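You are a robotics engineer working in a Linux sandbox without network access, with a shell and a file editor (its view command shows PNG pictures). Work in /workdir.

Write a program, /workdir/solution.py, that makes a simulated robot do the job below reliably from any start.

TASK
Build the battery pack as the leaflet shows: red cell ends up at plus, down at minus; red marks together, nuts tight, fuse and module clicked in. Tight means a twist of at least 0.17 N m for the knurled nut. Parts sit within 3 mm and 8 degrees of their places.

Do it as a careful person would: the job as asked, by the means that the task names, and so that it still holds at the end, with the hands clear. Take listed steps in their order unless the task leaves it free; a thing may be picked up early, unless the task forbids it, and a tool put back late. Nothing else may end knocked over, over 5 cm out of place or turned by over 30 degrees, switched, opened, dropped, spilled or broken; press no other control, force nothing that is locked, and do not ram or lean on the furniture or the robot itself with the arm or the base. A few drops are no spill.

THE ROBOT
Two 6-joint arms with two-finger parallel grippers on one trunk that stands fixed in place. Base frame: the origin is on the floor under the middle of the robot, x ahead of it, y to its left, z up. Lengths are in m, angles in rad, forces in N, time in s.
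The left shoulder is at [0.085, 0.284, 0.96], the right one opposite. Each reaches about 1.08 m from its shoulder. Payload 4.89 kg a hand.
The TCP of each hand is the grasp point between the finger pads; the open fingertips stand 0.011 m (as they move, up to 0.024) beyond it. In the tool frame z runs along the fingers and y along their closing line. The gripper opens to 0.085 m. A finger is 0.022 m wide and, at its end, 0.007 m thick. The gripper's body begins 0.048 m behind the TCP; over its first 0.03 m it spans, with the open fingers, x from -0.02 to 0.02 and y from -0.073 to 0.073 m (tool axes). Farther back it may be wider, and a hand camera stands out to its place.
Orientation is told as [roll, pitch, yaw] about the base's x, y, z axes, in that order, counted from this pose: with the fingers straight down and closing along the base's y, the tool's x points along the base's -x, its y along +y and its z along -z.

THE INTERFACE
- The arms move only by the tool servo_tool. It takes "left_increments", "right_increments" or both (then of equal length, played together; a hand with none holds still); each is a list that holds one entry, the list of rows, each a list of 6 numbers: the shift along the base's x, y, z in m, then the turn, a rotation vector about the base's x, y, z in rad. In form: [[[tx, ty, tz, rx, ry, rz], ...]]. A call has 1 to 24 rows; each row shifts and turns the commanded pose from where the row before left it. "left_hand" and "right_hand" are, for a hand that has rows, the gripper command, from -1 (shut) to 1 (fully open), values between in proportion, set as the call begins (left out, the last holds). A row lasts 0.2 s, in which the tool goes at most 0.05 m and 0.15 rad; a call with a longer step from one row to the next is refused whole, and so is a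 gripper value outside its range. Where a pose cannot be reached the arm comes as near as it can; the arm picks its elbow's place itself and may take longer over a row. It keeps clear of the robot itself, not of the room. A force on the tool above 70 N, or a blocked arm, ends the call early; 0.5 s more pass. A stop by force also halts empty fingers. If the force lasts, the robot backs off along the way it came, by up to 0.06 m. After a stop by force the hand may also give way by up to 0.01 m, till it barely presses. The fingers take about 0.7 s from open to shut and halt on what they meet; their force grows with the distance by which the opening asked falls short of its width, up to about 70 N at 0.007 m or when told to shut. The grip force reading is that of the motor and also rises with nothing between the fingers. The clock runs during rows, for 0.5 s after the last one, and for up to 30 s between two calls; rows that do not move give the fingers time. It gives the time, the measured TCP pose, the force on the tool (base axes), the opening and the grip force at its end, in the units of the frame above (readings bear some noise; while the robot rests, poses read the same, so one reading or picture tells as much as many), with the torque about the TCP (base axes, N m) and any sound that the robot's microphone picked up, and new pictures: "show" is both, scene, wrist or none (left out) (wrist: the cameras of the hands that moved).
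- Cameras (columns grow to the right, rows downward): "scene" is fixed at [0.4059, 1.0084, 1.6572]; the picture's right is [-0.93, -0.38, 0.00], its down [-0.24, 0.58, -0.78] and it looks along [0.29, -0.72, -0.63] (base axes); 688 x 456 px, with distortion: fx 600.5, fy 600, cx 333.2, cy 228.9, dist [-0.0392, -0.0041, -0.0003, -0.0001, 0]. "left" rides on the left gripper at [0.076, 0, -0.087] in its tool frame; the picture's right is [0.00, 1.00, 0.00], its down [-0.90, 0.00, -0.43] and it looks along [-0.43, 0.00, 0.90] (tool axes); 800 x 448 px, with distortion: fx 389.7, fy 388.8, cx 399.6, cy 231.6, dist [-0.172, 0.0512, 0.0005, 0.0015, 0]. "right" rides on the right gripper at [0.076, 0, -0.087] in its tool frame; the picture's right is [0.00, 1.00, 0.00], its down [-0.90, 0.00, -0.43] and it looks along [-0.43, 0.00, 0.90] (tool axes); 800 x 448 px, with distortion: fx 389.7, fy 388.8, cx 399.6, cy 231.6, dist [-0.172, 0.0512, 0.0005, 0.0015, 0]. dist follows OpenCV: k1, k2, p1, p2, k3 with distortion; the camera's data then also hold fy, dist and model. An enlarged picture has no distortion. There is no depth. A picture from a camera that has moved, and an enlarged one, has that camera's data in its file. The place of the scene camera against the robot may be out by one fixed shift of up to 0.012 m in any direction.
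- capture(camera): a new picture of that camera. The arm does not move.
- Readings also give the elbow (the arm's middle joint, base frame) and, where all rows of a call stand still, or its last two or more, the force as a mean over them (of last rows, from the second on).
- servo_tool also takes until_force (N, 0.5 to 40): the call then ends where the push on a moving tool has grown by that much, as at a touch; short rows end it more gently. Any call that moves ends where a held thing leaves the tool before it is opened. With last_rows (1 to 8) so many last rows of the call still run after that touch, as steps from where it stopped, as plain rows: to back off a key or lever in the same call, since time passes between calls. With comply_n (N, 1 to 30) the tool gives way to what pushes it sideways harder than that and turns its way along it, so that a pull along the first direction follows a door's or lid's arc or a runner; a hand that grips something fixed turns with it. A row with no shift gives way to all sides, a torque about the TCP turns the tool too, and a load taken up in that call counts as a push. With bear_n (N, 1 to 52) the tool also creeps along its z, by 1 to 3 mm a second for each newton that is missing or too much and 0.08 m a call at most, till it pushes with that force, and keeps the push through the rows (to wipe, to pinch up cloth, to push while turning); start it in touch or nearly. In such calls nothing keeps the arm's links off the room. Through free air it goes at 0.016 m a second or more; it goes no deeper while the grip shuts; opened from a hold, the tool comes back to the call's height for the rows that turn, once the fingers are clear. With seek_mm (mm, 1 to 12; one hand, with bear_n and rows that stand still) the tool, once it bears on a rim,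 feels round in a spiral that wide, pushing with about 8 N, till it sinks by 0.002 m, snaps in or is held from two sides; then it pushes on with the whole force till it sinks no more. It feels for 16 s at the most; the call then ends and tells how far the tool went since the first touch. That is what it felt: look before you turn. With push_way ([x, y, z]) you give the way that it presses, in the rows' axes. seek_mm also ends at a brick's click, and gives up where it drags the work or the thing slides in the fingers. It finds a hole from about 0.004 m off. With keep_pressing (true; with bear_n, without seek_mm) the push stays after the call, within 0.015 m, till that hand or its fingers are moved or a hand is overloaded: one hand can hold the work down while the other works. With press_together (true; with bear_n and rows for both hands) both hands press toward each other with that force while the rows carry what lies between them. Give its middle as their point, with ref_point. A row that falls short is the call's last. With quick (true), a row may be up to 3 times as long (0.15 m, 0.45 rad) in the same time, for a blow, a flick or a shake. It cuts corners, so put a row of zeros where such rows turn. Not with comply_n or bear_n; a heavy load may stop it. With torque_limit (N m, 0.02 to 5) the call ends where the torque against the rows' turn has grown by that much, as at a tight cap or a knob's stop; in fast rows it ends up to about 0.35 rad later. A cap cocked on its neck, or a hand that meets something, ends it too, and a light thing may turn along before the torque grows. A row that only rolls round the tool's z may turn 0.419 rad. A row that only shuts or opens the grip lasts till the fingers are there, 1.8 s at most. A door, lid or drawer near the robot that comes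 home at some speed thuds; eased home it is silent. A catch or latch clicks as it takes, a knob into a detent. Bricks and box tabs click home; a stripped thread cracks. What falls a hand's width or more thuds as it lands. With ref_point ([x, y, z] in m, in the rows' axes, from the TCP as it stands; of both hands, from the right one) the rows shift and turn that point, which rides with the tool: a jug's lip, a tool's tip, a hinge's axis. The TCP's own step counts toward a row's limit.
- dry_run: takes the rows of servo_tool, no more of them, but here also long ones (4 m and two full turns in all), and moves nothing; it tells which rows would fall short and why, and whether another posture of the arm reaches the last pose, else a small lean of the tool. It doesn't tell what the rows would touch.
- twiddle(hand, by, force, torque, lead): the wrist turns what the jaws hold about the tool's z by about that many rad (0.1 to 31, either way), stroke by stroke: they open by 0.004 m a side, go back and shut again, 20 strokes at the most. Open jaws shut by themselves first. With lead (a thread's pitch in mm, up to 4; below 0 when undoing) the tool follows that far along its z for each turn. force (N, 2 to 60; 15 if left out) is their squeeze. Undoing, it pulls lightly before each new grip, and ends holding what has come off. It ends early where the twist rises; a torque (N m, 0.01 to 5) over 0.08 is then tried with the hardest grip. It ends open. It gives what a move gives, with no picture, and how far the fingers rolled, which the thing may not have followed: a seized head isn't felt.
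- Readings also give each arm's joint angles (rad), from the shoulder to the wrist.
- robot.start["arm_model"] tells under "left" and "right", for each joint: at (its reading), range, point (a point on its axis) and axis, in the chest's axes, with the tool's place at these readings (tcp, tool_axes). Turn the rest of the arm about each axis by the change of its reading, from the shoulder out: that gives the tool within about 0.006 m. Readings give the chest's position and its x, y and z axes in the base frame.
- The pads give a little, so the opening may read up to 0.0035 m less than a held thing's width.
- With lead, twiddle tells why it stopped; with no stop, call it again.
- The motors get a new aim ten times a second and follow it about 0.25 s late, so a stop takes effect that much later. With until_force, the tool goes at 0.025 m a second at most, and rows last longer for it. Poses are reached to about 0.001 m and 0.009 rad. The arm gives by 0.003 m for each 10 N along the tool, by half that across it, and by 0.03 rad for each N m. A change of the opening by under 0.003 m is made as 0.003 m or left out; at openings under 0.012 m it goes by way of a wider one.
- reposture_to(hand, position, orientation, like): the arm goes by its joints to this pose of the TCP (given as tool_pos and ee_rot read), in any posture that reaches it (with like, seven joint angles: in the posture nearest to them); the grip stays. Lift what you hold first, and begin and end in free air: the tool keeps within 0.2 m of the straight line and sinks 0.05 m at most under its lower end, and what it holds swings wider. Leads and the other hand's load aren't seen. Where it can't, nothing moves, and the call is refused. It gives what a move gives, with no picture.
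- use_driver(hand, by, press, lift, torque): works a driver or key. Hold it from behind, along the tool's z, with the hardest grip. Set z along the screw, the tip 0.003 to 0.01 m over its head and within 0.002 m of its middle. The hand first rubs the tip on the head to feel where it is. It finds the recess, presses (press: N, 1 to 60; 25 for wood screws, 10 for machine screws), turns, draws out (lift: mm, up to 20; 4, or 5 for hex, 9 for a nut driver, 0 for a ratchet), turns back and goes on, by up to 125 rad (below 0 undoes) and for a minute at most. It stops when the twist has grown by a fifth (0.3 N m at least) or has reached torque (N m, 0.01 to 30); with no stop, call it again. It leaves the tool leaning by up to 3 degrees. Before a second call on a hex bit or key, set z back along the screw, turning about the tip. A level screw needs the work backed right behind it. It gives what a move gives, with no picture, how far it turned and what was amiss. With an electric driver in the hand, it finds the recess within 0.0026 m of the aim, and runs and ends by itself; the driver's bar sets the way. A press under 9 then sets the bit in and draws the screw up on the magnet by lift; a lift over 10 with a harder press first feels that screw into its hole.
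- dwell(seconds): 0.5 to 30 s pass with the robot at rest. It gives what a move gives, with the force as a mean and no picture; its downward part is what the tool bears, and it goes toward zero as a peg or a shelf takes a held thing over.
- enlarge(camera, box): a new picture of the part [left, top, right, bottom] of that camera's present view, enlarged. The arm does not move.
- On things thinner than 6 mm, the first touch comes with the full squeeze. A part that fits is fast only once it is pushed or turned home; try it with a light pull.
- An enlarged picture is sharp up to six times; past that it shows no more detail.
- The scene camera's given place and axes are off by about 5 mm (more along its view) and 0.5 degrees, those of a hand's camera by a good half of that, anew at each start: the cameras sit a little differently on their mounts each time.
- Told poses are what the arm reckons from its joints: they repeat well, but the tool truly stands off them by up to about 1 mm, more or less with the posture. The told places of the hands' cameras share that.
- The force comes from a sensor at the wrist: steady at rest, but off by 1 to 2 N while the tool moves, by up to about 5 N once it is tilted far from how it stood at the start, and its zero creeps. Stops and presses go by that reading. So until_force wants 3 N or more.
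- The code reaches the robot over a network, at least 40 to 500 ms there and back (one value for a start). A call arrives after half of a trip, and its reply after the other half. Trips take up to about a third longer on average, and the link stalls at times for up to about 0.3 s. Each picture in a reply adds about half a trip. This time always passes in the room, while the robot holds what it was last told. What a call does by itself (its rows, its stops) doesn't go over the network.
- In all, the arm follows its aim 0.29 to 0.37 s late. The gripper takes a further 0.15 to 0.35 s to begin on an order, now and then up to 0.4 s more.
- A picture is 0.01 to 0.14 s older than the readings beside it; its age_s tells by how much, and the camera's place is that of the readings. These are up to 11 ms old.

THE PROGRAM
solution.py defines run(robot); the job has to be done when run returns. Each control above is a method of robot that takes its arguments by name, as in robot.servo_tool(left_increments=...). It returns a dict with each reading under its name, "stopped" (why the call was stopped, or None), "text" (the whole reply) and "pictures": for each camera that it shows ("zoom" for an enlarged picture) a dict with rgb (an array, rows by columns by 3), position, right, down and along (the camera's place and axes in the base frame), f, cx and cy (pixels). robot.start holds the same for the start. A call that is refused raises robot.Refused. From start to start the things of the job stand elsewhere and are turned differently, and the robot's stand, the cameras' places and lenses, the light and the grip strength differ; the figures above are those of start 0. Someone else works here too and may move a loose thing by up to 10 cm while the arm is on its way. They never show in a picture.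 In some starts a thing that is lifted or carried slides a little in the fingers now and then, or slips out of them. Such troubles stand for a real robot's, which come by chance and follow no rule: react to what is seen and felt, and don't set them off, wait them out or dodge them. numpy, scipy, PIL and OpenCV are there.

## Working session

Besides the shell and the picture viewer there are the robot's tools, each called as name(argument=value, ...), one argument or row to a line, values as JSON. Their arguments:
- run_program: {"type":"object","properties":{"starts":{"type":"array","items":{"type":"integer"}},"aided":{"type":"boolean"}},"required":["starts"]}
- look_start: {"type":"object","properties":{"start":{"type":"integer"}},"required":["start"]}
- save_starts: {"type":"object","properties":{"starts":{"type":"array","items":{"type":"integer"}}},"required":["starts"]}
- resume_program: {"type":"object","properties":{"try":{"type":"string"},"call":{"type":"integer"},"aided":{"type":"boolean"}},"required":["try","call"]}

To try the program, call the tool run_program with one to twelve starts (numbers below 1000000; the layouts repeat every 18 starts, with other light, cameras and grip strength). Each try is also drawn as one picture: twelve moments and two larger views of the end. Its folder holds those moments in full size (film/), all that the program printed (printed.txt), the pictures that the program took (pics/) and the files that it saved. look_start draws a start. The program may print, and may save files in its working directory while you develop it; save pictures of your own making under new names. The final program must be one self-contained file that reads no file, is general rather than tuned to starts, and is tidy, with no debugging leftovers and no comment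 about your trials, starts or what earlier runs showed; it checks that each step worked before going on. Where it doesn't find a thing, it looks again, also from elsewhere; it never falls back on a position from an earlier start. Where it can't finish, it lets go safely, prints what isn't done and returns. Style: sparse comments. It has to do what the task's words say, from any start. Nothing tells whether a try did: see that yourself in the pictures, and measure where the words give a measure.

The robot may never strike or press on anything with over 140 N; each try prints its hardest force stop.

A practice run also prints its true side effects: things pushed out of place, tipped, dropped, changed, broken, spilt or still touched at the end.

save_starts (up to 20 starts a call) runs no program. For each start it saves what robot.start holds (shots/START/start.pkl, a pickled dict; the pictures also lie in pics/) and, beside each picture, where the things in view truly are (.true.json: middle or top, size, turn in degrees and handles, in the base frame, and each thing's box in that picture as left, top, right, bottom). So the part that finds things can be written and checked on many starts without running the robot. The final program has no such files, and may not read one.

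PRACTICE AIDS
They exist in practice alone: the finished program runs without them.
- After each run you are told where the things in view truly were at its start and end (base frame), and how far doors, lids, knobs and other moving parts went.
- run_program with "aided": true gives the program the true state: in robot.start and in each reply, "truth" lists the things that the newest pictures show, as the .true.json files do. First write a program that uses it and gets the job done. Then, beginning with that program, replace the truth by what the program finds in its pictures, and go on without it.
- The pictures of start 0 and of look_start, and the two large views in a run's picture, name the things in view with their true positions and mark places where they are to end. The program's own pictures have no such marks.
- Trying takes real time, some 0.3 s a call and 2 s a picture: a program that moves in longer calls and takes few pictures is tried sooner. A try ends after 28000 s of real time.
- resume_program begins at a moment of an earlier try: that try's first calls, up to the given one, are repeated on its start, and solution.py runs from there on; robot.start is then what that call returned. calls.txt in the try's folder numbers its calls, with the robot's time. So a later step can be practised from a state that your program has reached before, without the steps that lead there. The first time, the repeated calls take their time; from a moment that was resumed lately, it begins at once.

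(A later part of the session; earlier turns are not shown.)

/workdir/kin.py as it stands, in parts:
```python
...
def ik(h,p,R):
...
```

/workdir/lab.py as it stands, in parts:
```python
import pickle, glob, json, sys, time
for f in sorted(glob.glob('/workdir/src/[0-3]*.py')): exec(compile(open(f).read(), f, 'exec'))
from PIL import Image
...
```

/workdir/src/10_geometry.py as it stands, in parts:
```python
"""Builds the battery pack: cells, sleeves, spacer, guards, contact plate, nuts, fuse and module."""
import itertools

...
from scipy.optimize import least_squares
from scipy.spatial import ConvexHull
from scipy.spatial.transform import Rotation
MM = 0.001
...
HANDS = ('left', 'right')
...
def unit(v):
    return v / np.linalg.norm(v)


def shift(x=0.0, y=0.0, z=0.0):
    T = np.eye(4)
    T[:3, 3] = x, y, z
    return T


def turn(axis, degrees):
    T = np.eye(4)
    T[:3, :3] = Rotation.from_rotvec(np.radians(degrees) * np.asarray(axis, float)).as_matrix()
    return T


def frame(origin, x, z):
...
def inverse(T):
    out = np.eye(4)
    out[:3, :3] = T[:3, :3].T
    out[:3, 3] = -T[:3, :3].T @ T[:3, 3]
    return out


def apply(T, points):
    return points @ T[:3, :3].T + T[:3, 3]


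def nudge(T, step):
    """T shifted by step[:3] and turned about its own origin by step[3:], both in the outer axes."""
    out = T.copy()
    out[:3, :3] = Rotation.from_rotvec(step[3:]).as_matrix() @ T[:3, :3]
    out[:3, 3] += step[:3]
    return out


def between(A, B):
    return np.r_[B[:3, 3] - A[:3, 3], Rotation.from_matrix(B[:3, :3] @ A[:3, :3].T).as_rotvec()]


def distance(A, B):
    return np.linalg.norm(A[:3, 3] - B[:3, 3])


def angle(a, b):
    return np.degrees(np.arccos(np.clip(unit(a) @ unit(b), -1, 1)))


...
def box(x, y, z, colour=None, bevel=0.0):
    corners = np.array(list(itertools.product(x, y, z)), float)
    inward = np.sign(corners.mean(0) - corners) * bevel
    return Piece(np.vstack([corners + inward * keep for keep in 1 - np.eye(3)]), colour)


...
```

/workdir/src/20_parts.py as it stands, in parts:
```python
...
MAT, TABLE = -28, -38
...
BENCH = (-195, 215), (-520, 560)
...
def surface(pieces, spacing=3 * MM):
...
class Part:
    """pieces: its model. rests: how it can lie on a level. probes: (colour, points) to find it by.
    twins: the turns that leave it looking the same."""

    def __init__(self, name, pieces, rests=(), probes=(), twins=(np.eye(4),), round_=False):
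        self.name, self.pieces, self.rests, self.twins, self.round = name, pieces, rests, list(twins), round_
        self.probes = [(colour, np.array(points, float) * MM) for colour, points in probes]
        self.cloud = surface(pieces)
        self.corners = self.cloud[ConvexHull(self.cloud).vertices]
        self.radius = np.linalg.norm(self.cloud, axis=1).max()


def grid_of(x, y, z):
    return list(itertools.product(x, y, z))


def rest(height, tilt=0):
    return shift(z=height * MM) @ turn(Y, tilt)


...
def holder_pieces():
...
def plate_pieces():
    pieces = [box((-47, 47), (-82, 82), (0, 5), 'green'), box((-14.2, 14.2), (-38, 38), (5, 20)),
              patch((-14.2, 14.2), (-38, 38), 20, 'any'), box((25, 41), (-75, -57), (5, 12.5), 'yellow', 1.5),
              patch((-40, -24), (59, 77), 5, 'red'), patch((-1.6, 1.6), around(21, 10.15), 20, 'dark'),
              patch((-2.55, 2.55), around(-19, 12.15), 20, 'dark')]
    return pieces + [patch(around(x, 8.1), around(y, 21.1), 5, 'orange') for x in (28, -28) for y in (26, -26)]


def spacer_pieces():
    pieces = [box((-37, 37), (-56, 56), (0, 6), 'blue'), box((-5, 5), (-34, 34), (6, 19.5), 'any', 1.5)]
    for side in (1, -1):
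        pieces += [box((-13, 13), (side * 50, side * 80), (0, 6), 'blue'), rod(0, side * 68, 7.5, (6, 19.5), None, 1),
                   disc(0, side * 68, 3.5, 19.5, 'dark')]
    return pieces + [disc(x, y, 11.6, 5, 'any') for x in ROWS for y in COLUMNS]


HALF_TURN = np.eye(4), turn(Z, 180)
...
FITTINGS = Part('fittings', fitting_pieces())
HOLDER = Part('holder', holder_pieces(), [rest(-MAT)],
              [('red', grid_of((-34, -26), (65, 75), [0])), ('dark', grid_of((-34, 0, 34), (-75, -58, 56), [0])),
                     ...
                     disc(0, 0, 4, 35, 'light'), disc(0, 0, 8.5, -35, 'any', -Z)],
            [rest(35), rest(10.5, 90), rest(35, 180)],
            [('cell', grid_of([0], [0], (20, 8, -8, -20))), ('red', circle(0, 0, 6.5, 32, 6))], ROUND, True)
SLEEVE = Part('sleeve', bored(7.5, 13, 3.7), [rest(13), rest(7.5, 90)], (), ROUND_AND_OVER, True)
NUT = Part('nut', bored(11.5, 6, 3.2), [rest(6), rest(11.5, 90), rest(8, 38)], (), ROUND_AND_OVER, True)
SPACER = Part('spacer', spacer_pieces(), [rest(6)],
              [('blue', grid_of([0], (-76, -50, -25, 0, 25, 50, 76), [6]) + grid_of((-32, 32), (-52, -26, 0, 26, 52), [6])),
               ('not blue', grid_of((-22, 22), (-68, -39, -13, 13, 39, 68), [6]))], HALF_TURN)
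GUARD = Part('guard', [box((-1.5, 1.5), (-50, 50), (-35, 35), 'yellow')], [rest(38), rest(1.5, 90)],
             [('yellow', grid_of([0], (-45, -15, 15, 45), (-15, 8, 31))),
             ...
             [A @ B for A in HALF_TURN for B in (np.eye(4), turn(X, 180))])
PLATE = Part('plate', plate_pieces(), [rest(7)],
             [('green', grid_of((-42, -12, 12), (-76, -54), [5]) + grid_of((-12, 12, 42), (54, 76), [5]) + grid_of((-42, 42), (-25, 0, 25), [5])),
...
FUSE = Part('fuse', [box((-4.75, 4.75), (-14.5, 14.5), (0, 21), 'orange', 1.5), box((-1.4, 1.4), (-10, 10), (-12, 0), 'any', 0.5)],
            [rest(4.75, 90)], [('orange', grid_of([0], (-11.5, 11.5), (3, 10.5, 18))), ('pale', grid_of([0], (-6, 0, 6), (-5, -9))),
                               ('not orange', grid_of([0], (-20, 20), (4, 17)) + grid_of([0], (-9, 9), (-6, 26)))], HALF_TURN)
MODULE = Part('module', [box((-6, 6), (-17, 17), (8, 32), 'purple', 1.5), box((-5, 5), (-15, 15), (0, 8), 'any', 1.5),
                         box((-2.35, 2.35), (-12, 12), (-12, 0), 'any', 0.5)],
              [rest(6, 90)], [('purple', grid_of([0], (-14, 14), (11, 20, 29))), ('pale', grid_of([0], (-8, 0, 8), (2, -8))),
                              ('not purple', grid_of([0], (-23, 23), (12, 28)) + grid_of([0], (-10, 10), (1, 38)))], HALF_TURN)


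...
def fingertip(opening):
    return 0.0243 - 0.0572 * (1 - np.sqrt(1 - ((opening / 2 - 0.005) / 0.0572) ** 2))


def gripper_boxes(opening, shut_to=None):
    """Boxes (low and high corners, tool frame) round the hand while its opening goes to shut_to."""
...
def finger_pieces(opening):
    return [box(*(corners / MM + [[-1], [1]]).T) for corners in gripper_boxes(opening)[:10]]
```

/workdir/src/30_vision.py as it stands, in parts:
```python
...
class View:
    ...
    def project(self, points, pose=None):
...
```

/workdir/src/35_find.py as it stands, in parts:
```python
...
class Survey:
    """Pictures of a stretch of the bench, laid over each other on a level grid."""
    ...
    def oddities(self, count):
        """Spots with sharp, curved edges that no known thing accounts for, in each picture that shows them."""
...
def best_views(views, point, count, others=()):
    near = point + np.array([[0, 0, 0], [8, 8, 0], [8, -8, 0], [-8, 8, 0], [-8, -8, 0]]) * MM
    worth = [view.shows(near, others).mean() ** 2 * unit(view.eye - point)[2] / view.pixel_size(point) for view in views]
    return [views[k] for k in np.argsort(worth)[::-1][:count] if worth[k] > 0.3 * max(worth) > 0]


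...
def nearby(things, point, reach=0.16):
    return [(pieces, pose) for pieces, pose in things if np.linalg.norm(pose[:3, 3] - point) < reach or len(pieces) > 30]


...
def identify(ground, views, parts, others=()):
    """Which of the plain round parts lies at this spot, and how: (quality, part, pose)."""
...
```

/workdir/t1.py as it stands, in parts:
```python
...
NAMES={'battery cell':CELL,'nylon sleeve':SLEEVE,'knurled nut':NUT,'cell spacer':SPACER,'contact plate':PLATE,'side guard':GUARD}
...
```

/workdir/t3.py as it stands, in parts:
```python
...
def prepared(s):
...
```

```bash
cd /workdir; cat > src/25_holds.py <<'E'


@functools.cache
def hand_cloud(opening, shut_to):
    boxes = gripper_boxes(opening * MM, shut_to * MM)
    points = [surface([box(*(corners / MM).T)], 4 * MM) for corners in boxes]
    return np.vstack(points).astype(np.float32)


class Hold:
    """A way to hold a part: the tool's pose in its frame, leaning about the closing line."""

    def __init__(self, width, lean, x, z, cost=0.0, over=False, about=np.eye(4), passing=False):
        self.width, self.lean, self.passing = width, lean, passing
        self.cost = cost + (lean / 60) ** 2 * (not passing)
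        self.pose = (about @ shift(x * MM, 0, z * MM) @ turn(Y, 180 - lean) @ turn(Z, 180 * over)
                     @ shift(z=-fingertip(width * MM)))


def leaning_holds(width, leans, low, half=np.inf, cost=0.0, about=np.eye(4)):
    """Holds whose pads reach down to low along the part's axis, and less than half past that axis."""
    holds = []
    for lean in leans:
        sin, cos = np.sin(np.radians(lean)), np.cos(np.radians(lean))
        x = 6 * sin if lean < 40 else min(6 * sin, half - 1.3 - 11 * cos)
        holds += [Hold(width, lean, x, low + 11 * abs(sin), cost, over, about) for over in (False, True)]
    return holds


def side_holds(width, x, heights, cost=1.0, passing=False):
    return [Hold(width, 90, x, z, cost + abs(z) / 50, over, passing=passing) for z in heights for over in (False, True)]


def blade_holds(width, half, middle):
    holds = side_holds(width, half - 1.3, [middle - 3])
    for lean, over in itertools.product((30, 45, 60), (False, True)):
        sin, cos = np.sin(np.radians(lean)), np.cos(np.radians(lean))
        holds.append(Hold(width, lean, half - 1.1 - 11 * cos, middle + (lean - 45) / 5 - 11 * sin, 0, over))
    return holds


ACROSS, FLIPPED = turn(Z, 90), turn(X, 180)
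LEANS = 0, 15, 30, 45, 60
HOLDS = {
    CELL: (leaning_holds(21, LEANS, 15, 10.5) + leaning_holds(21, LEANS, 15, 10.5, about=FLIPPED)
           + side_holds(21, 6, [0], passing=True) + side_holds(21, 6, [-23, 23])),
    SLEEVE: leaning_holds(15, LEANS[:2], -2, 7.5) + leaning_holds(15, LEANS[2:], -7, 7.5) + side_holds(15, 5, [0]),
    NUT: leaning_holds(23, [0], -3.5) + leaning_holds(23, LEANS[1:], -4.8, 11.5) + side_holds(23, 6, [0]),
    SPACER: leaning_holds(74, LEANS[:3], -3, about=ACROSS) + leaning_holds(10, LEANS[:4], 9, cost=1, about=ACROSS),
    GUARD: (leaning_holds(3, LEANS[:4], 22, about=ACROSS)
            + [Hold(70, 0, y, 0.5, 1, over, turn(Y, 90) @ ACROSS, True) for y in (-32, 32) for over in (False, True)]),
    PLATE: leaning_holds(28.4, (0, 15, -15, 30, -30, 45, -45), 7, about=ACROSS),
    FUSE: blade_holds(29, 4.75, 13),
    MODULE: blade_holds(34, 6, 25),
}
E
sed -i 's/^import itertools$/import functools\nimport itertools/; s/^from scipy.spatial import ConvexHull$/from scipy.spatial import ConvexHull, cKDTree/' src/10_geometry.py
cat > src/38_reach.py <<'E'


# ---------------------------------------------------------------- reach and clearance

UPPER_ARM, FOREARM, WRIST_SIDE, WRIST_DROP, HAND_LENGTH = 0.425, 0.392, 0.134, 0.1, 0.242
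JOINT_RANGE = np.array([[-2.967, -1.658, 0.035, -1.152, -2.967, -3.054], [2.967, 1.955, 2.862, 4.765, 2.967, 3.054]])
LINK_RADIUS = 0.058
BALL = np.array([unit(np.array(way, float)) for way in itertools.product((-1, 0, 1), repeat=3) if any(way)])


def pointing(position, yaw=0, lean=0):
    return shift(*position) @ turn(Z, yaw) @ turn(Y, 180 - lean)


def raised(pose, height):
    return shift(z=height) @ pose


def dot(a, b):
    return (a * b).sum(-1)


class Linkage:
    """The kinematics of one arm, elbow up. Takes stacks of poses and of joint angles."""

    def __init__(self, name):
        self.name = name
        self.side = 1 if name == 'left' else -1
        self.bias = np.zeros(3)

    @property
    def base(self):
        return np.array([0.06, 0.42 * self.side, 0.96]) + self.bias

    @staticmethod
    def plane(swing):
        cos, sin = np.cos(swing), np.sin(swing)
        return np.stack([cos, sin, 0 * cos], -1), np.stack([-sin, cos, 0 * cos], -1)

    def solve(self, poses):
        """The joint angles, and a cost that grows toward the arm's limits and is infinite beyond them."""
        way = poses[..., :3, 2]
        wrist = poses[..., :3, 3] - HAND_LENGTH * way - self.base
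        swing = np.arctan2(wrist[..., 1], wrist[..., 0])
        swing = swing + self.side * np.arcsin(WRIST_SIDE / np.maximum(np.hypot(wrist[..., 0], wrist[..., 1]), WRIST_SIDE))
        ahead, aside = self.plane(swing)
        bend = np.arcsin(np.clip(self.side * dot(way, aside), -1, 1))
        pitch = np.arctan2(-dot(way, ahead), -way[..., 2])
        link = np.cos(pitch)[..., None] * ahead - np.sin(pitch)[..., None] * Z
        end = wrist - WRIST_DROP * link
        span = np.linalg.norm(np.stack([dot(end, ahead), end[..., 2]]), axis=0)
        elbow = np.arccos(np.clip((span ** 2 - UPPER_ARM ** 2 - FOREARM ** 2) / (2 * UPPER_ARM * FOREARM), -1, 1))
        shoulder = np.arctan2(dot(end, ahead), end[..., 2]) - np.arctan2(FOREARM * np.sin(elbow), UPPER_ARM + FOREARM * np.cos(elbow))
        roll = np.arctan2(self.side * dot(np.cross(link, poses[..., :3, 0]), way), -dot(link, poses[..., :3, 0]))
        joints = np.stack([-self.side * swing, shoulder, elbow, shoulder + elbow - pitch, bend + np.pi / 2, roll], -1)
        slack = UPPER_ARM + FOREARM - span
        room = np.minimum(joints - JOINT_RANGE[0], JOINT_RANGE[1] - joints)[..., [0, 1, 3, 4, 5]].min(-1)
        good = (slack > 0.003) & (room > 0.06) & (np.abs(bend) < 1.3)
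        return joints, np.where(good, 0.008 / np.maximum(slack, 1e-3) + 0.04 / np.maximum(room, 1e-3) + 0.02 * roll ** 2, np.inf)

    def chain(self, joints):
        """The tool's pose, and the middles of balls that cover the forearm and the wrist."""
        swing, shoulder, elbow, wrist, bend, roll = np.moveaxis(joints[..., None], -2, 0)
        ahead, aside = self.plane(-self.side * swing[..., 0])
        pitch = shoulder + elbow - wrist
        start = self.base + UPPER_ARM * (np.sin(shoulder) * ahead + np.cos(shoulder) * Z)
        end = start + FOREARM * (np.sin(shoulder + elbow) * ahead + np.cos(shoulder + elbow) * Z)
        link = np.cos(pitch) * ahead - np.sin(pitch) * Z
        way = -np.sin(bend) * (np.sin(pitch) * ahead + np.cos(pitch) * Z) - self.side * np.cos(bend) * aside
        corner = end - self.side * WRIST_SIDE * aside
        hub = corner + WRIST_DROP * link
        x = -np.cos(roll) * link + self.side * np.sin(roll) * np.cross(way, link)
        poses = np.tile(np.eye(4), (*joints.shape[:-1], 1, 1))
        poses[..., :3, :] = np.stack([x, np.cross(way, x), way, hub + HAND_LENGTH * way], -1)
        balls = [end + share * (start - end) for share in (0, 0.25, 0.5)] + [(end + corner) / 2, corner, hub, hub + 0.05 * way]
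        return poses, np.stack(balls, -2)

    def within_reach(self, pose):
        for _ in range(60):
            if self.solve(pose)[1] < 1:
                break
            pose = shift(*0.006 * unit((self.base - pose[:3, 3]) * [1, 1, 0])) @ pose
        return pose


def skin(balls):
    return (balls[..., None, :] + LINK_RADIUS * BALL).reshape(-1, 3)


ROOM = [box((BENCH[0][0], 400), (-800, 800), (-60, TABLE)), box(*BOARD, (TABLE, MAT)), box((BENCH[0][1], 400), (-800, 800), (TABLE, 300)),
        box((BENCH[0][0], 400), (BENCH[1][1] + 80, 800), (TABLE, 300)), box((BENCH[0][0], 400), (-800, BENCH[1][0] - 80), (TABLE, 300))]
UNSEEN = [box(*BENCH, (TABLE, 60))]
TIGHT, ROOMY, WIDE = 1, 3, 14


class Terrain:
    """The heights of everything on the bench, on a millimetre grid, widened by a margin."""

    def __init__(self, pack, things):
        self.corner = pack[:2, 3] - (0.35, 0.75)
        heights = np.full((700, 1500), pack[2, 3] - 0.1, np.float32)
        solids = [apply(pose, piece.points) for pieces, pose in [(ROOM, pack), *things] for piece in pieces if piece.planes is not None]
        for points in sorted(solids, key=lambda points: points[:, 2].max()):
            spots = np.rint((points[:, :2] - self.corner)[:, ::-1] / MM * 16).astype(np.int32)
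            cv2.fillConvexPoly(heights, cv2.convexHull(spots), float(points[:, 2].max()), shift=4)
        self.maps = {margin: cv2.dilate(heights, cv2.getStructuringElement(cv2.MORPH_ELLIPSE, (2 * margin + 1,) * 2))
                     for margin in (TIGHT, ROOMY, WIDE)}

    def rise(self, points, margin):
        """How far the points must go up to be clear; below zero, how far they may come down."""
        spots = np.clip(((points[:, :2] - self.corner) / MM + 0.5).astype(int), 0, (699, 1499))
        return float((self.maps[margin][spots[:, 0], spots[:, 1]] - points[:, 2]).max())
E
cat > src/40_arm.py <<'E'


# ---------------------------------------------------------------- the arms

class Trouble(Exception):
    pass


class Link:
    """The robot and its newest readings."""

    def __init__(self, robot):
        self.robot, self.reading = robot, dict(robot.start)

    def call(self, control, **arguments):
        try:
            reply = getattr(self.robot, control)(**arguments)
        except self.robot.Refused as refusal:
            raise Trouble(f'{control} was refused: {refusal}')
        self.reading.update(reply)
        return reply


class Arm(Linkage):
    def __init__(self, link, name):
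        super().__init__(name)
        self.link = link
        self.correction = np.eye(4)
        self.lens = View(link.reading['pictures'][name])
        self.mount = inverse(self.pose) @ self.lens.told
        self.held, self.grasp = None, None

    def read(self, key):
        return np.array(self.link.reading[f'{self.name}_{key}'])

    @property
    def pose(self):
        pose = shift(*self.read('tool_pos') + self.bias)
        pose[:3, :3] = Rotation.from_euler('xyz', self.read('ee_rot')).as_matrix()
        return pose @ turn(Y, 180)

    @property
    def joints(self):
        return np.delete(self.read('joint angles'), 2)

    @property
    def opening(self):
        return float(self.read('gripper_width')) / MM

    def send(self, rows, **options):
        """Plays the rows. Gives the reason if they were stopped."""
        for first in range(0, len(rows), 24):
            part = np.array(rows[first:first + 24]).tolist()
            stopped = self.link.call('servo_tool', **{f'{self.name}_increments': [part]}, **options)['stopped']
            if stopped:
                return stopped

    def follow(self, poses):
        poses = [self.pose, *poses]
        stopped = self.send([between(a, b) for a, b in zip(poses, poses[1:])] + [np.zeros(6)])
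        if stopped:
            raise Trouble(f'the {self.name} arm was stopped: {stopped}')
        if distance(self.pose, poses[-1]) > 0.01:
            raise Trouble(f'the {self.name} arm fell short')

    def stretch(self, target, step):
        start, way = self.pose, between(self.pose, target)
        count = int(max(np.linalg.norm(way[:3]) / step, np.linalg.norm(way[3:]) / (3 * step))) + 1
        return [nudge(start, way * k / count) for k in range(1, count + 1)]

    def line(self, target, step=0.03):
        self.follow(self.stretch(target, step))

    def settle(self, target):
        for _ in range(3):
            miss = between(self.pose, target)
            if np.linalg.norm(miss[:3]) < 0.2 * MM and np.linalg.norm(miss[3:]) < 0.003:
                break
            self.line(target)

    def feel(self, target, force=4.0, step=0.004):
        """Goes straight toward the target, till it touches. Gives the distance that is left."""
        poses = [self.pose, *self.stretch(target, step)]
        self.send([between(a, b) for a, b in zip(poses, poses[1:])], until_force=force)
        return distance(self.pose, target)

    def set_opening(self, width):
        self.send([np.zeros(6)], **{f'{self.name}_hand': float(np.clip(width / 42.5 - 1, -1, 1))})

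    def sweep(self, start, end):
        """Joint angles from start to end, close enough for one row each."""
        count = 1
        while True:
            joints = np.linspace(start, end, count + 1)
            poses = self.chain(joints)[0]
            steps = np.array([between(a, b) for a, b in zip(poses, poses[1:])])
            excess = max(np.linalg.norm(steps[:, :3], axis=1).max() / 0.044, np.linalg.norm(steps[:, 3:], axis=1).max() / 0.13)
            if excess <= 1:
                return joints[1:]
            count = max(count + 1, int(count * excess))

    def cloud(self):
        opening = round(self.opening)
        points = hand_cloud(opening, opening)[::3]
        return points if self.held is None else np.vstack([points, apply(self.grasp, self.held.part.cloud)])

    def travel(self, target, terrain, other):
        """Goes to the target through free air, over everything on the bench and clear of the other arm."""
        goal, strain = self.solve(target)
        if not np.isfinite(strain):
            raise Trouble(f'a pose is out of the {self.name} arm\'s reach')
        own = self.cloud()
        theirs = cKDTree(np.vstack([apply(other.pose, other.cloud()), skin(other.chain(other.joints)[1])]))

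        def room(joints):
            pose, balls = self.chain(joints)
            points = np.vstack([apply(pose, own), skin(balls)])
            return min(-terrain.rise(points, WIDE), theirs.query(points[::4], distance_upper_bound=0.05)[0].min() - 0.015)

        needed = min(0.012, room(self.joints) - 0.002, room(goal) - 0.002)
        for height, back in ((0, 0), (0.03, 0), (0.06, 0), (0.1, 0), (0.15, 0), (0.06, 0.12), (0.15, 0.2)):
            aside = shift(-back, self.side * back, height)
            stops = [self.solve(self.within_reach(aside @ pose))[0] for pose in (self.pose, target) if height]
            stops = [self.joints, *stops, goal]
            path = np.vstack([self.sweep(a, b) for a, b in zip(stops, stops[1:])])
            halves = (path + np.vstack([stops[0], path[:-1]])) / 2
            if all(room(joints) >= needed for joints in np.vstack([path, halves])):
                return self.follow(self.chain(path)[0])
        raise Trouble(f'there is no free way for the {self.name} arm')

    def view(self, picture):
        picture = dict(picture, position=np.array(picture['position']) + self.bias)
        return View(picture, self.correction, [(finger_pieces(self.opening * MM), self.pose)])

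    def look(self):
        return self.view(self.link.call('capture', camera=self.name)['pictures'][self.name])

    def look_at(self, points):
        """An enlarged picture that takes in these points."""
        pixels = np.clip(self.lens.project(points, self.pose @ self.mount @ self.correction), 0, self.lens.size)
        low, high = pixels.min(0), pixels.max(0)
        half = self.lens.size / 2 * np.clip(((high - low + 30) / self.lens.size).max(), 1 / 6, 1)
        middle = np.clip((low + high) / 2, half, self.lens.size - half)
        area = np.r_[middle - half, middle + half].astype(int).tolist()
        return self.view(self.link.call('enlarge', camera=self.name, box=area)['pictures']['zoom'])
E
cat > t6.py <<'E'
from lab import *
import kin
rng=np.random.default_rng(0)
for h in HANDS:
    L=Linkage(h)
    P=np.array([pointing((rng.uniform(.5,.8),rng.uniform(-.3,.3),.85),rng.uniform(-180,180),rng.uniform(-50,50))@turn(Z,rng.uniform(0,360)) for _ in range(200)])
    q,c=L.solve(P); ok=np.isfinite(c)
    print(ok.mean(),max(np.abs(kin.ik(h,p[:3,3],p[:3,:3])[0]-qq).max() for p,qq in zip(P[ok],q[ok])),np.abs(L.chain(q[ok])[0]-P[ok]).max(),L.chain(q[0])[1].shape)
t=time.time(); c=hand_cloud(35,21); print(c.shape,time.time()-t)
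t=time.time(); T=Terrain(shift(.8,0,.778),[(HOLDER.pieces,shift(.8,0,.778)),(FITTINGS.pieces,shift(.8,0,.778))]); print(time.time()-t)
t=time.time(); 
for _ in range(100): r=T.rise(apply(pointing((.8,0,.9)),c),1)
print(r,(time.time()-t)/100)
E
python3 t6.py
```

```text
0.835 3.497202527569243e-15 5.551115123125783e-16 (7, 3)
0.845 1.3322676295501878e-15 7.771561172376096e-16 (7, 3)
(8642, 3) 0.014147281646728516
0.10312747955322266
-0.09796500355005267 0.0006357431411743164
```

```bash
cd /workdir; cat > src/45_plan.py <<'E'


# ---------------------------------------------------------------- planning

Grab = namedtuple('Grab', 'cost arm hold twin opening short')
Meeting = namedtuple('Meeting', 'pose twin')
Leg = namedtuple('Leg', 'cost grabs goal')
HOVER, HEADROOM = 0.055, 0.014
HANDOVER_COST, RELAY_COST = 4.0, 8.0
PASSING_GAP = 8


def squared_up(part, pose):
    """For a round part, the like pose whose y axis is level."""
    if not part.round:
        return pose
    axis = pose[:3, 2]
    if abs(axis[2]) > 0.999:
        return frame(pose[:3, 3], X, Z * np.sign(axis[2]))
    return frame(pose[:3, 3], np.cross(np.cross(Z, axis), axis), axis)


class Planner:
    """Chooses hands and holds that take one kind of part from one pose to another."""

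    def __init__(self, part, arms, pack, terrain):
        self.part, self.arms, self.pack, self.terrain = part, arms, pack, terrain
        self.meetings = {}

    def clearance(self, tool, hold, gaps, short):
        """(cost, opening, height lost) of the best way to fit the fingers in here."""
        ways = []
        for rank, gap in enumerate(gaps):
            opening = min(round(hold.width + 2 * gap), 85)
            points = apply(tool, hand_cloud(opening, round(hold.width)))
            for margin, cost in ((ROOMY, 0), (TIGHT, 1.2)):
                lost = self.terrain.rise(points, margin) + 0.6 * MM
                if lost <= short:
                    ways.append((cost + 0.6 * rank + max(lost, 0) * 60, opening, max(lost, 0)))
            if ways and min(ways)[0] < 0.6:
                break
        return min(ways, default=None)

    def grabs(self, pose, holds=None, gaps=(7, 3.5), short=0.0):
        """The best way to apply each hold with each hand to the part at this pose."""
        found = {}
        twins = np.array(self.part.twins)
        lift = max(HOVER, self.terrain.rise(apply(pose, self.part.cloud), WIDE) + HEADROOM)
        for hold in holds or HOLDS[self.part]:
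            tools = pose @ twins @ hold.pose
            downward = (tools[:, 2, 2] < -0.42) & (np.abs(tools[:, 2, 1]) < 0.3)
            if not downward.any():
                continue
            fits = functools.cache(lambda k: self.clearance(tools[k], hold, gaps, short))
            for arm in self.arms:
                joints, strain = arm.solve(tools)
                costs = np.where(downward, np.maximum(strain, arm.solve(raised(tools, lift))[1]), np.inf)
                costs += (1 + tools[:, 2, 2]) + 4 * np.abs(tools[:, 2, 1]) + hold.cost / 2
                best = np.inf
                for k in np.argsort(costs):
                    if costs[k] >= best:
                        break
                    if fits(k) and costs[k] + fits(k)[0] < best and self.terrain.rise(skin(arm.chain(joints[k])[1]), WIDE) < -0.01:
                        opening = fits(k)[1]
                        clear = self.terrain.rise(apply(tools[k], hand_cloud(opening, opening)), WIDE) + HEADROOM
                        if clear < lift or np.isfinite(arm.solve(raised(tools[k], clear))[1]):
                            best = costs[k] + fits(k)[0]
                            found[arm, hold] = Grab(best, arm, hold, twins[k], *fits(k)[1:])
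        return found

    def meeting(self, giver, taker):
        """Where the part is best passed between two grabs, the hands coming from above and from their own sides."""
        key = giver.arm, giver.hold, taker.hold
        if key not in self.meetings:
            self.meetings[key] = None
            best = 0
            for twin in self.part.twins[::6 if self.part.round else 1]:
                tools = giver.hold.pose, twin @ taker.hold.pose
                room = hands_apart(tools, [round(grab.hold.width + 2 * PASSING_GAP) for grab in (giver, taker)])
                ways = tools[0][:3, 2], tools[1][:3, 2]
                if room <= best or not 80 < angle(*ways) < 140:
                    continue
                lie = frame(np.zeros(3), Y, -Z) @ inverse(frame(np.zeros(3), giver.arm.side * (ways[1] - ways[0]), ways[0] + ways[1]))
                for height, (x, y) in itertools.product((0.115, 0.15), ((-0.04, 0.1), (-0.09, 0.04), (-0.14, -0.05))):
                    pose = shift(*self.pack[:3, 3] + (x, y, height)) @ lie
                    if all(self.roomy(grab.arm, pose @ tool) for grab, tool in zip((giver, taker), tools)):
                        best, self.meetings[key] = room, Meeting(pose, twin)
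                        break
        return self.meetings[key]

    def roomy(self, arm, tool):
        joints, strain = arm.solve(np.array([tool, tool @ shift(z=-0.08)]))
        points = np.vstack([apply(tool, hand_cloud(40, 40)), skin(arm.chain(joints[0])[1])])
        return strain.max() < 0.8 and self.terrain.rise(points, WIDE) < -HEADROOM

    def link(self, start, end, goal):
        """The cheapest leg from the grabs at the start to those at the goal, by way of the other hand if need be."""
        legs = [Leg(start[key].cost + end[key].cost, (start[key], end[key]), goal) for key in start if key in end]
        passing = [Grab(0, arm, hold, np.eye(4), 0, 0) for arm in self.arms for hold in HOLDS[self.part] if hold.passing]
        for first, last in itertools.product(start.values(), end.values()) if passing else ():
            cost = first.cost + last.cost + HANDOVER_COST
            if first.arm is last.arm:
                legs += [Leg(cost + HANDOVER_COST / 2, (first, middle, last), goal) for middle in passing if middle.arm is not first.arm]
            elif first.hold.passing or last.hold.passing:
                legs.append(Leg(cost, (first, last), goal))
        for leg in sorted(legs, key=lambda leg: leg.cost):
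            if all(a.arm is b.arm or self.meeting(a, b) for a, b in zip(leg.grabs, leg.grabs[1:])):
                return leg

    def free_poses(self, near):
        """Ways to set the part down on open stretches of the mat."""
        spots = apply(self.pack, np.array(grid_of(range(-150, 180, 10), range(-350, 351, 10), [MAT])) * MM)
        flat = np.abs(self.terrain.maps[TIGHT] - spots[0, 2]) < 2 * MM
        room = cv2.distanceTransform(flat.astype(np.uint8), cv2.DIST_L2, 5)[tuple(((spots[:, :2] - self.terrain.corner) / MM).astype(int).T)] * MM
        room -= self.part.radius
        worth = np.where(room > 0.004, np.minimum(room, 0.03), -np.inf) - 0.03 * np.linalg.norm(spots - near, axis=1) - 0.1 * np.maximum(spots[:, 0] - 0.75, 0)
        for _ in range(5):
            spot = spots[worth.argmax()]
            if not np.isfinite(worth.max()):
                return
            worth[np.linalg.norm(spots - spot, axis=1) < 0.07] = -np.inf
            for lie in self.part.settings:
                for yaw in [0] if self.part.round and abs(lie[2, 2]) > 0.9 else range(0, 360, 30):
                    yield shift(*spot) @ turn(Z, yaw) @ lie

    def relay(self, start, end, near):
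        """The first leg of the cheapest way that sets the part down once or twice."""
        stops = [(pose, grabs) for pose in self.free_poses(near) if (grabs := self.grabs(pose, gaps=(7,)))]
        into = [(leg, grabs) for pose, grabs in stops if (leg := self.link(start, grabs, pose))]
        onward = [(leg.cost, grabs) for _, grabs in stops if (leg := self.link(grabs, end, None))]
        ways = [(first.cost + cost, first) for first, grabs in into for cost, others in onward if grabs is others]
        if not ways:
            ways = [(first.cost + grabs[key].cost + others[key].cost + cost + RELAY_COST, first)
                    for first, grabs in into for cost, others in onward for key in grabs if key in others]
        cost, first = min(ways, key=lambda way: way[0], default=(0, None))
        return first and first._replace(cost=cost + RELAY_COST)


def hands_apart(tools, openings):
    """The room between the bodies of two hands; none if their fingers meet."""
    clouds = [hand_cloud(opening, opening - 2 * PASSING_GAP)[::2] for opening in openings]
    room = np.inf
    for mine, theirs in ((0, 1), (1, 0)):
        gaps = cKDTree(apply(tools[theirs], clouds[theirs])).query(apply(tools[mine], clouds[mine]), distance_upper_bound=0.06)[0]
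        room = min(room, gaps[clouds[mine][:, 2] < -0.048].min(), 0.06) * (gaps.min() > 0.003)
    return room
E
python3 - <<'E'
s=open('/workdir/src/20_parts.py').read()
s=s.replace('''    """pieces: its model. rests: how it can lie on a level. probes: (colour, points) to find it by.
    twins: the turns that leave it looking the same."""

    def __init__(self, name, pieces, rests=(), probes=(), twins=(np.eye(4),), round_=False):
        self.name, self.pieces, self.rests, self.twins, self.round = name, pieces, rests, list(twins), round_
''','''    """pieces: its model. rests: how it may be found lying. settings: how it may be set down.
    probes: (colour, points) to find it by. twins: the turns that leave it looking the same."""

    def __init__(self, name, pieces, rests=(), settings=(), probes=(), twins=(np.eye(4),), round_=False):
        self.name, self.pieces, self.rests, self.settings = name, pieces, rests, settings
        self.twins, self.round = list(twins), round_
''')
s=s.replace("HOLDER = Part('holder', holder_pieces(), [rest(-MAT)],","HOLDER = Part('holder', holder_pieces(), [rest(-MAT)], (),")
s=s.replace("[rest(35), rest(10.5, 90), rest(35, 180)],","[rest(35), rest(10.5, 90), rest(35, 180)], [rest(35), rest(10.5, 90), rest(35, 180)],")
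s=s.replace("[rest(13), rest(7.5, 90)], (),","[rest(13), rest(7.5, 90)], [rest(13), rest(7.5, 90)], (),")
s=s.replace("[rest(6), rest(11.5, 90), rest(8, 38)], (),","[rest(6), rest(11.5, 90), rest(8, 38)], [rest(6), rest(11.5, 90)], (),")
s=s.replace("spacer_pieces(), [rest(6)],","spacer_pieces(), [rest(6)], [rest(0)],")
s=s.replace("[rest(38), rest(1.5, 90)],","[rest(38), rest(1.5, 90)], [rest(1.5, 90)],")
s=s.replace("plate_pieces(), [rest(7)],","plate_pieces(), [rest(7)], [rest(0)],")
s=s.replace("[rest(4.75, 90)], [('orange'","[rest(4.75, 90)], [rest(4.75, 90)],\n            [('orange'").replace("\n                               ('not orange'","\n             ('not orange'")
s=s.replace("[rest(6, 90)], [('purple'","[rest(6, 90)], [rest(6, 90)],\n              [('purple'").replace("\n                              ('not purple'","\n               ('not purple'")
s=s.replace("(-6, 26)))], HALF_TURN)","(-6, 26)))])").replace("(1, 38)))], HALF_TURN)","(1, 38)))])")
open('/workdir/src/20_parts.py','w').write(s)
s=open('/workdir/src/10_geometry.py').read()
s=s.replace("import itertools\n","import itertools\nfrom collections import namedtuple\n")
open('/workdir/src/10_geometry.py','w').write(s)
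s=open('/workdir/lab.py').read()
s=s.replace("[0-3]*.py","[0-9]*.py")
open('/workdir/lab.py','w').write(s)
E
cat > t7.py <<'E'
from t3 import *
for s in map(int,sys.argv[1:]):
    o=prepared(s); pack=o['pack']; t=time.time()
    known=o['known']+[(FITTINGS.pieces,pack)]
    S=Survey.over(o['views'],pack,np.array(BENCH[0])*MM,np.array(BENCH[1])*MM,2*MM,known)
    tr=[t for t in o['truth'] if NAMES.get(t['name']) in (NUT,SLEEVE)]
    for w,g in S.oddities(6):
        others=nearby(known,g); t=time.time()
        q,part,pose=identify(g,best_views(o['views'],g+Z*.01,3,others),(NUT,SLEEVE),others)
        x=min(tr,key=lambda x:np.linalg.norm(x['centre']-g))
        print(f'  {w:.2f} q {q:.2f}',part.name,round(angle(pose[:3,2],Z)),'|',x['name'],((pose[:3,3]-x['centre'])*1000).round(1),{k:v for k,v in x.items() if k in('size','tilt','turn')},round(time.time()-t,1))
E
python3 t7.py 0 2 3 5 6 8 12 13 16 17 | grep -v cal
```

```text
  2.52 q 0.81 sleeve 0 | nylon sleeve [-0.8 -0.4  0.2] {'size': [0.015, 0.015, 0.026], 'tilt': 0} 0.2
  2.52 q 0.70 sleeve 1 | nylon sleeve [-0.4 -1.  -1.1] {'size': [0.015, 0.015, 0.026], 'tilt': 0} 1.2
  2.22 q 0.85 nut 1 | knurled nut [-0.6 -0.5 -0.7] {'size': [0.023, 0.023, 0.012], 'tilt': 0} 0.2
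  2.09 q 0.65 nut 96 | knurled nut [-4.1 -1.1 -0.6] {'size': [0.023, 0.023, 0.012], 'tilt': 43} 1.0
  1.37 q 0.48 nut 98 | nylon sleeve [-65.7 -29.6  -1.2] {'size': [0.015, 0.015, 0.026], 'tilt': 0} 1.0
  1.32 q 0.44 nut 87 | nylon sleeve [-79.2 139.5  -1.7] {'size': [0.015, 0.015, 0.026], 'tilt': 0} 0.7
  2.34 q 0.88 nut 3 | knurled nut [ 0.9 -1.3 -0.5] {'size': [0.023, 0.023, 0.012], 'tilt': 0} 0.2
  2.33 q 0.76 sleeve 1 | nylon sleeve [ 0.3 -1.4  1.3] {'size': [0.015, 0.015, 0.026], 'tilt': 0} 1.0
  2.26 q 0.85 sleeve 2 | nylon sleeve [ 1.5 -1.6  0.2] {'size': [0.015, 0.015, 0.026], 'tilt': 0} 0.2
  2.18 q 0.94 nut 3 | knurled nut [ 1.1 -1.5 -0.4] {'size': [0.023, 0.023, 0.012], 'tilt': 0} 0.2
  1.45 q 0.37 nut 92 | nylon sleeve [  90.8 -189.6   -0.1] {'size': [0.015, 0.015, 0.026], 'tilt': 0} 1.0
  1.32 q 0.44 nut 88 | nylon sleeve [-224.4  150.1  -11.3] {'size': [0.015, 0.015, 0.026], 'tilt': 0} 0.7
  2.41 q 0.78 sleeve 0 | nylon sleeve [-0.1  0.6 -0.6] {'size': [0.015, 0.015, 0.026], 'tilt': 0} 0.9
  2.35 q 0.83 nut 1 | knurled nut [ 0.3  0.3 -1.9] {'size': [0.023, 0.023, 0.012], 'tilt': 0} 0.2
  2.32 q 0.76 sleeve 0 | nylon sleeve [ 0.4  0.6 -0.2] {'size': [0.015, 0.015, 0.026], 'tilt': 0} 0.9
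  1.98 q 0.79 nut 90 | knurled nut [-0.2  1.3 -1.2] {'size': [0.023, 0.023, 0.012], 'tilt': 90} 0.8
  1.75 q 0.38 nut 87 | nylon sleeve [ -19.  -120.4  -13.1] {'size': [0.015, 0.015, 0.026], 'tilt': 0} 0.9
  1.57 q 0.47 nut 85 | knurled nut [-50.6 -99.4   4.8] {'size': [0.023, 0.023, 0.012], 'tilt': 0} 0.9
  2.23 q 0.68 nut 2 | knurled nut [ 1.5  0.2 -0.5] {'size': [0.023, 0.023, 0.012], 'tilt': 0} 1.3
  2.16 q 0.56 sleeve 0 | nylon sleeve [1.7 0.6 1.6] {'size': [0.015, 0.015, 0.026], 'tilt': 0} 1.0
  2.16 q 0.71 sleeve 1 | nylon sleeve [1.8 0.7 1.4] {'size': [0.015, 0.015, 0.026], 'tilt': 0} 1.1
  1.98 q 0.72 nut 96 | knurled nut [-2.3  0.5  0.8] {'size': [0.023, 0.023, 0.012], 'tilt': 43} 1.1
  1.23 q 0.42 sleeve 92 | knurled nut [  0.9 156.3  -2. ] {'size': [0.023, 0.023, 0.012], 'tilt': 43} 1.1
  1.07 q 0.37 sleeve 3 | knurled nut [-13.4 323.    1.6] {'size': [0.023, 0.023, 0.012], 'tilt': 43} 0.7
  2.39 q 0.75 sleeve 1 | nylon sleeve [0.1 0.  0.4] {'size': [0.015, 0.015, 0.026], 'tilt': 0} 0.9
  2.25 q 0.77 sleeve 2 | nylon sleeve [0.6 0.6 1. ] {'size': [0.015, 0.015, 0.026], 'tilt': 0} 1.0
  2.19 q 0.81 nut 5 | knurled nut [ 0.1 -0.2 -1. ] {'size': [0.023, 0.023, 0.012], 'tilt': 0} 1.0
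  1.86 q 0.79 nut 30 | knurled nut [0.3 0.6 1.7] {'size': [0.023, 0.023, 0.012], 'tilt': 18} 0.8
  1.41 q 0.42 nut 2 | knurled nut [-166.5   98.5  -13.4] {'size': [0.023, 0.023, 0.012], 'tilt': 18} 0.9
  1.35 q 0.46 nut 88 | knurled nut [-178.8  183.5   -7.3] {'size': [0.023, 0.023, 0.012], 'tilt': 18} 0.6
  2.38 q 0.75 sleeve 1 | nylon sleeve [ 1.2 -1.   0.2] {'size': [0.015, 0.015, 0.026], 'tilt': 0} 0.6
  2.24 q 0.76 nut 1 | knurled nut [ 1.4 -0.5  0.8] {'size': [0.023, 0.023, 0.012], 'tilt': 0} 0.8
  2.21 q 0.79 nut 5 | knurled nut [ 1.  -0.4  0.7] {'size': [0.023, 0.023, 0.012], 'tilt': 0} 0.6
  1.82 q 0.60 sleeve 89 | nylon sleeve [-3.8  7.7  3.1] {'size': [0.015, 0.015, 0.026], 'tilt': 90} 0.7
  1.61 q 0.34 sleeve 89 | nylon sleeve [  6.  -10.5   2.2] {'size': [0.015, 0.015, 0.026], 'tilt': 90} 0.8
  1.17 q 0.55 nut 88 | nylon sleeve [-99.  190.5 -10.5] {'size': [0.015, 0.015, 0.026], 'tilt': 0} 0.4
  2.20 q 0.70 sleeve 1 | nylon sleeve [0.9 0.4 0.4] {'size': [0.015, 0.015, 0.026], 'tilt': 0} 0.6
  2.20 q 0.70 sleeve 0 | nylon sleeve [0.6 1.2 1.1] {'size': [0.015, 0.015, 0.026], 'tilt': 0} 0.7
  2.15 q 0.87 nut 1 | knurled nut [ 0.5  0.4 -0.6] {'size': [0.023, 0.023, 0.012], 'tilt': 180} 0.1
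  2.06 q 0.85 nut 3 | knurled nut [ 0.8  0.5 -0.4] {'size': [0.023, 0.023, 0.012], 'tilt': 0} 0.1
  1.23 q 0.52 nut 88 | knurled nut [-149.7   39.5    5.6] {'size': [0.023, 0.023, 0.012], 'tilt': 180} 0.4
  1.21 q 0.40 sleeve 89 | knurled nut [-150.   122.6    1.2] {'size': [0.023, 0.023, 0.012], 'tilt': 180} 0.4
  2.40 q 0.60 sleeve 1 | nylon sleeve [-2.7  0.2 -0.2] {'size': [0.015, 0.015, 0.026], 'tilt': 0} 0.7
  2.04 q 0.87 nut 3 | knurled nut [-2.5 -0.3 -1.6] {'size': [0.023, 0.023, 0.012], 'tilt': 0} 0.1
  2.02 q 0.85 nut 5 | knurled nut [-2.3 -0.3 -1.7] {'size': [0.023, 0.023, 0.012], 'tilt': 0} 0.1
  1.94 q 0.43 nut 89 | nylon sleeve [-7.2 -9.8  4.2] {'size': [0.015, 0.015, 0.026], 'tilt': 90} 0.6
  1.36 q 0.38 nut 90 | nylon sleeve [  18.9 -282.    -3. ] {'size': [0.015, 0.015, 0.026], 'tilt': 0} 0.6
  1.23 q 0.54 nut 89 | nylon sleeve [-99.5 -36.3   3. ] {'size': [0.015, 0.015, 0.026], 'tilt': 90} 0.7
  2.36 q 0.65 sleeve 2 | nylon sleeve [-0.8  0.9  0.1] {'size': [0.015, 0.015, 0.026], 'tilt': 0} 0.6
  2.24 q 0.64 sleeve 2 | nylon sleeve [-0.6  0.9 -0.5] {'size': [0.015, 0.015, 0.026], 'tilt': 0} 0.7
  2.19 q 0.71 nut 5 | knurled nut [-0.4  0.8 -0.7] {'size': [0.023, 0.023, 0.012], 'tilt': 0} 0.5
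  1.81 q 0.72 nut 37 | knurled nut [ 1.5  1.2 -3.1] {'size': [0.023, 0.023, 0.012], 'tilt': 34} 0.7
  1.66 q 0.51 nut 88 | knurled nut [-127.3    3.7    0.5] {'size': [0.023, 0.023, 0.012], 'tilt': 34} 0.7
  1.17 q 0.47 nut 98 | knurled nut [-198.6  -29.9    0.8] {'size': [0.023, 0.023, 0.012], 'tilt': 34} 0.6
  2.44 q 0.73 sleeve 0 | nylon sleeve [ 1.  -1.4  0.8] {'size': [0.015, 0.015, 0.026], 'tilt': 0} 0.6
  2.39 q 0.65 sleeve 1 | nylon sleeve [ 0.9 -1.6  1.3] {'size': [0.015, 0.015, 0.026], 'tilt': 0} 0.7
  2.30 q 0.85 nut 4 | knurled nut [ 1. -1. -0.] {'size': [0.023, 0.023, 0.012], 'tilt': 0} 0.1
  1.98 q 0.58 nut 89 | knurled nut [-1.6 -0.5  1.4] {'size': [0.023, 0.023, 0.012], 'tilt': 90} 0.6
  1.27 q 0.43 nut 87 | knurled nut [-23.5 180.4  -3.6] {'size': [0.023, 0.023, 0.012], 'tilt': 0} 0.4
  1.15 q 0.49 nut 87 | knurled nut [-23.3 209.1  -3.3] {'size': [0.023, 0.023, 0.012], 'tilt': 0} 0.4
```

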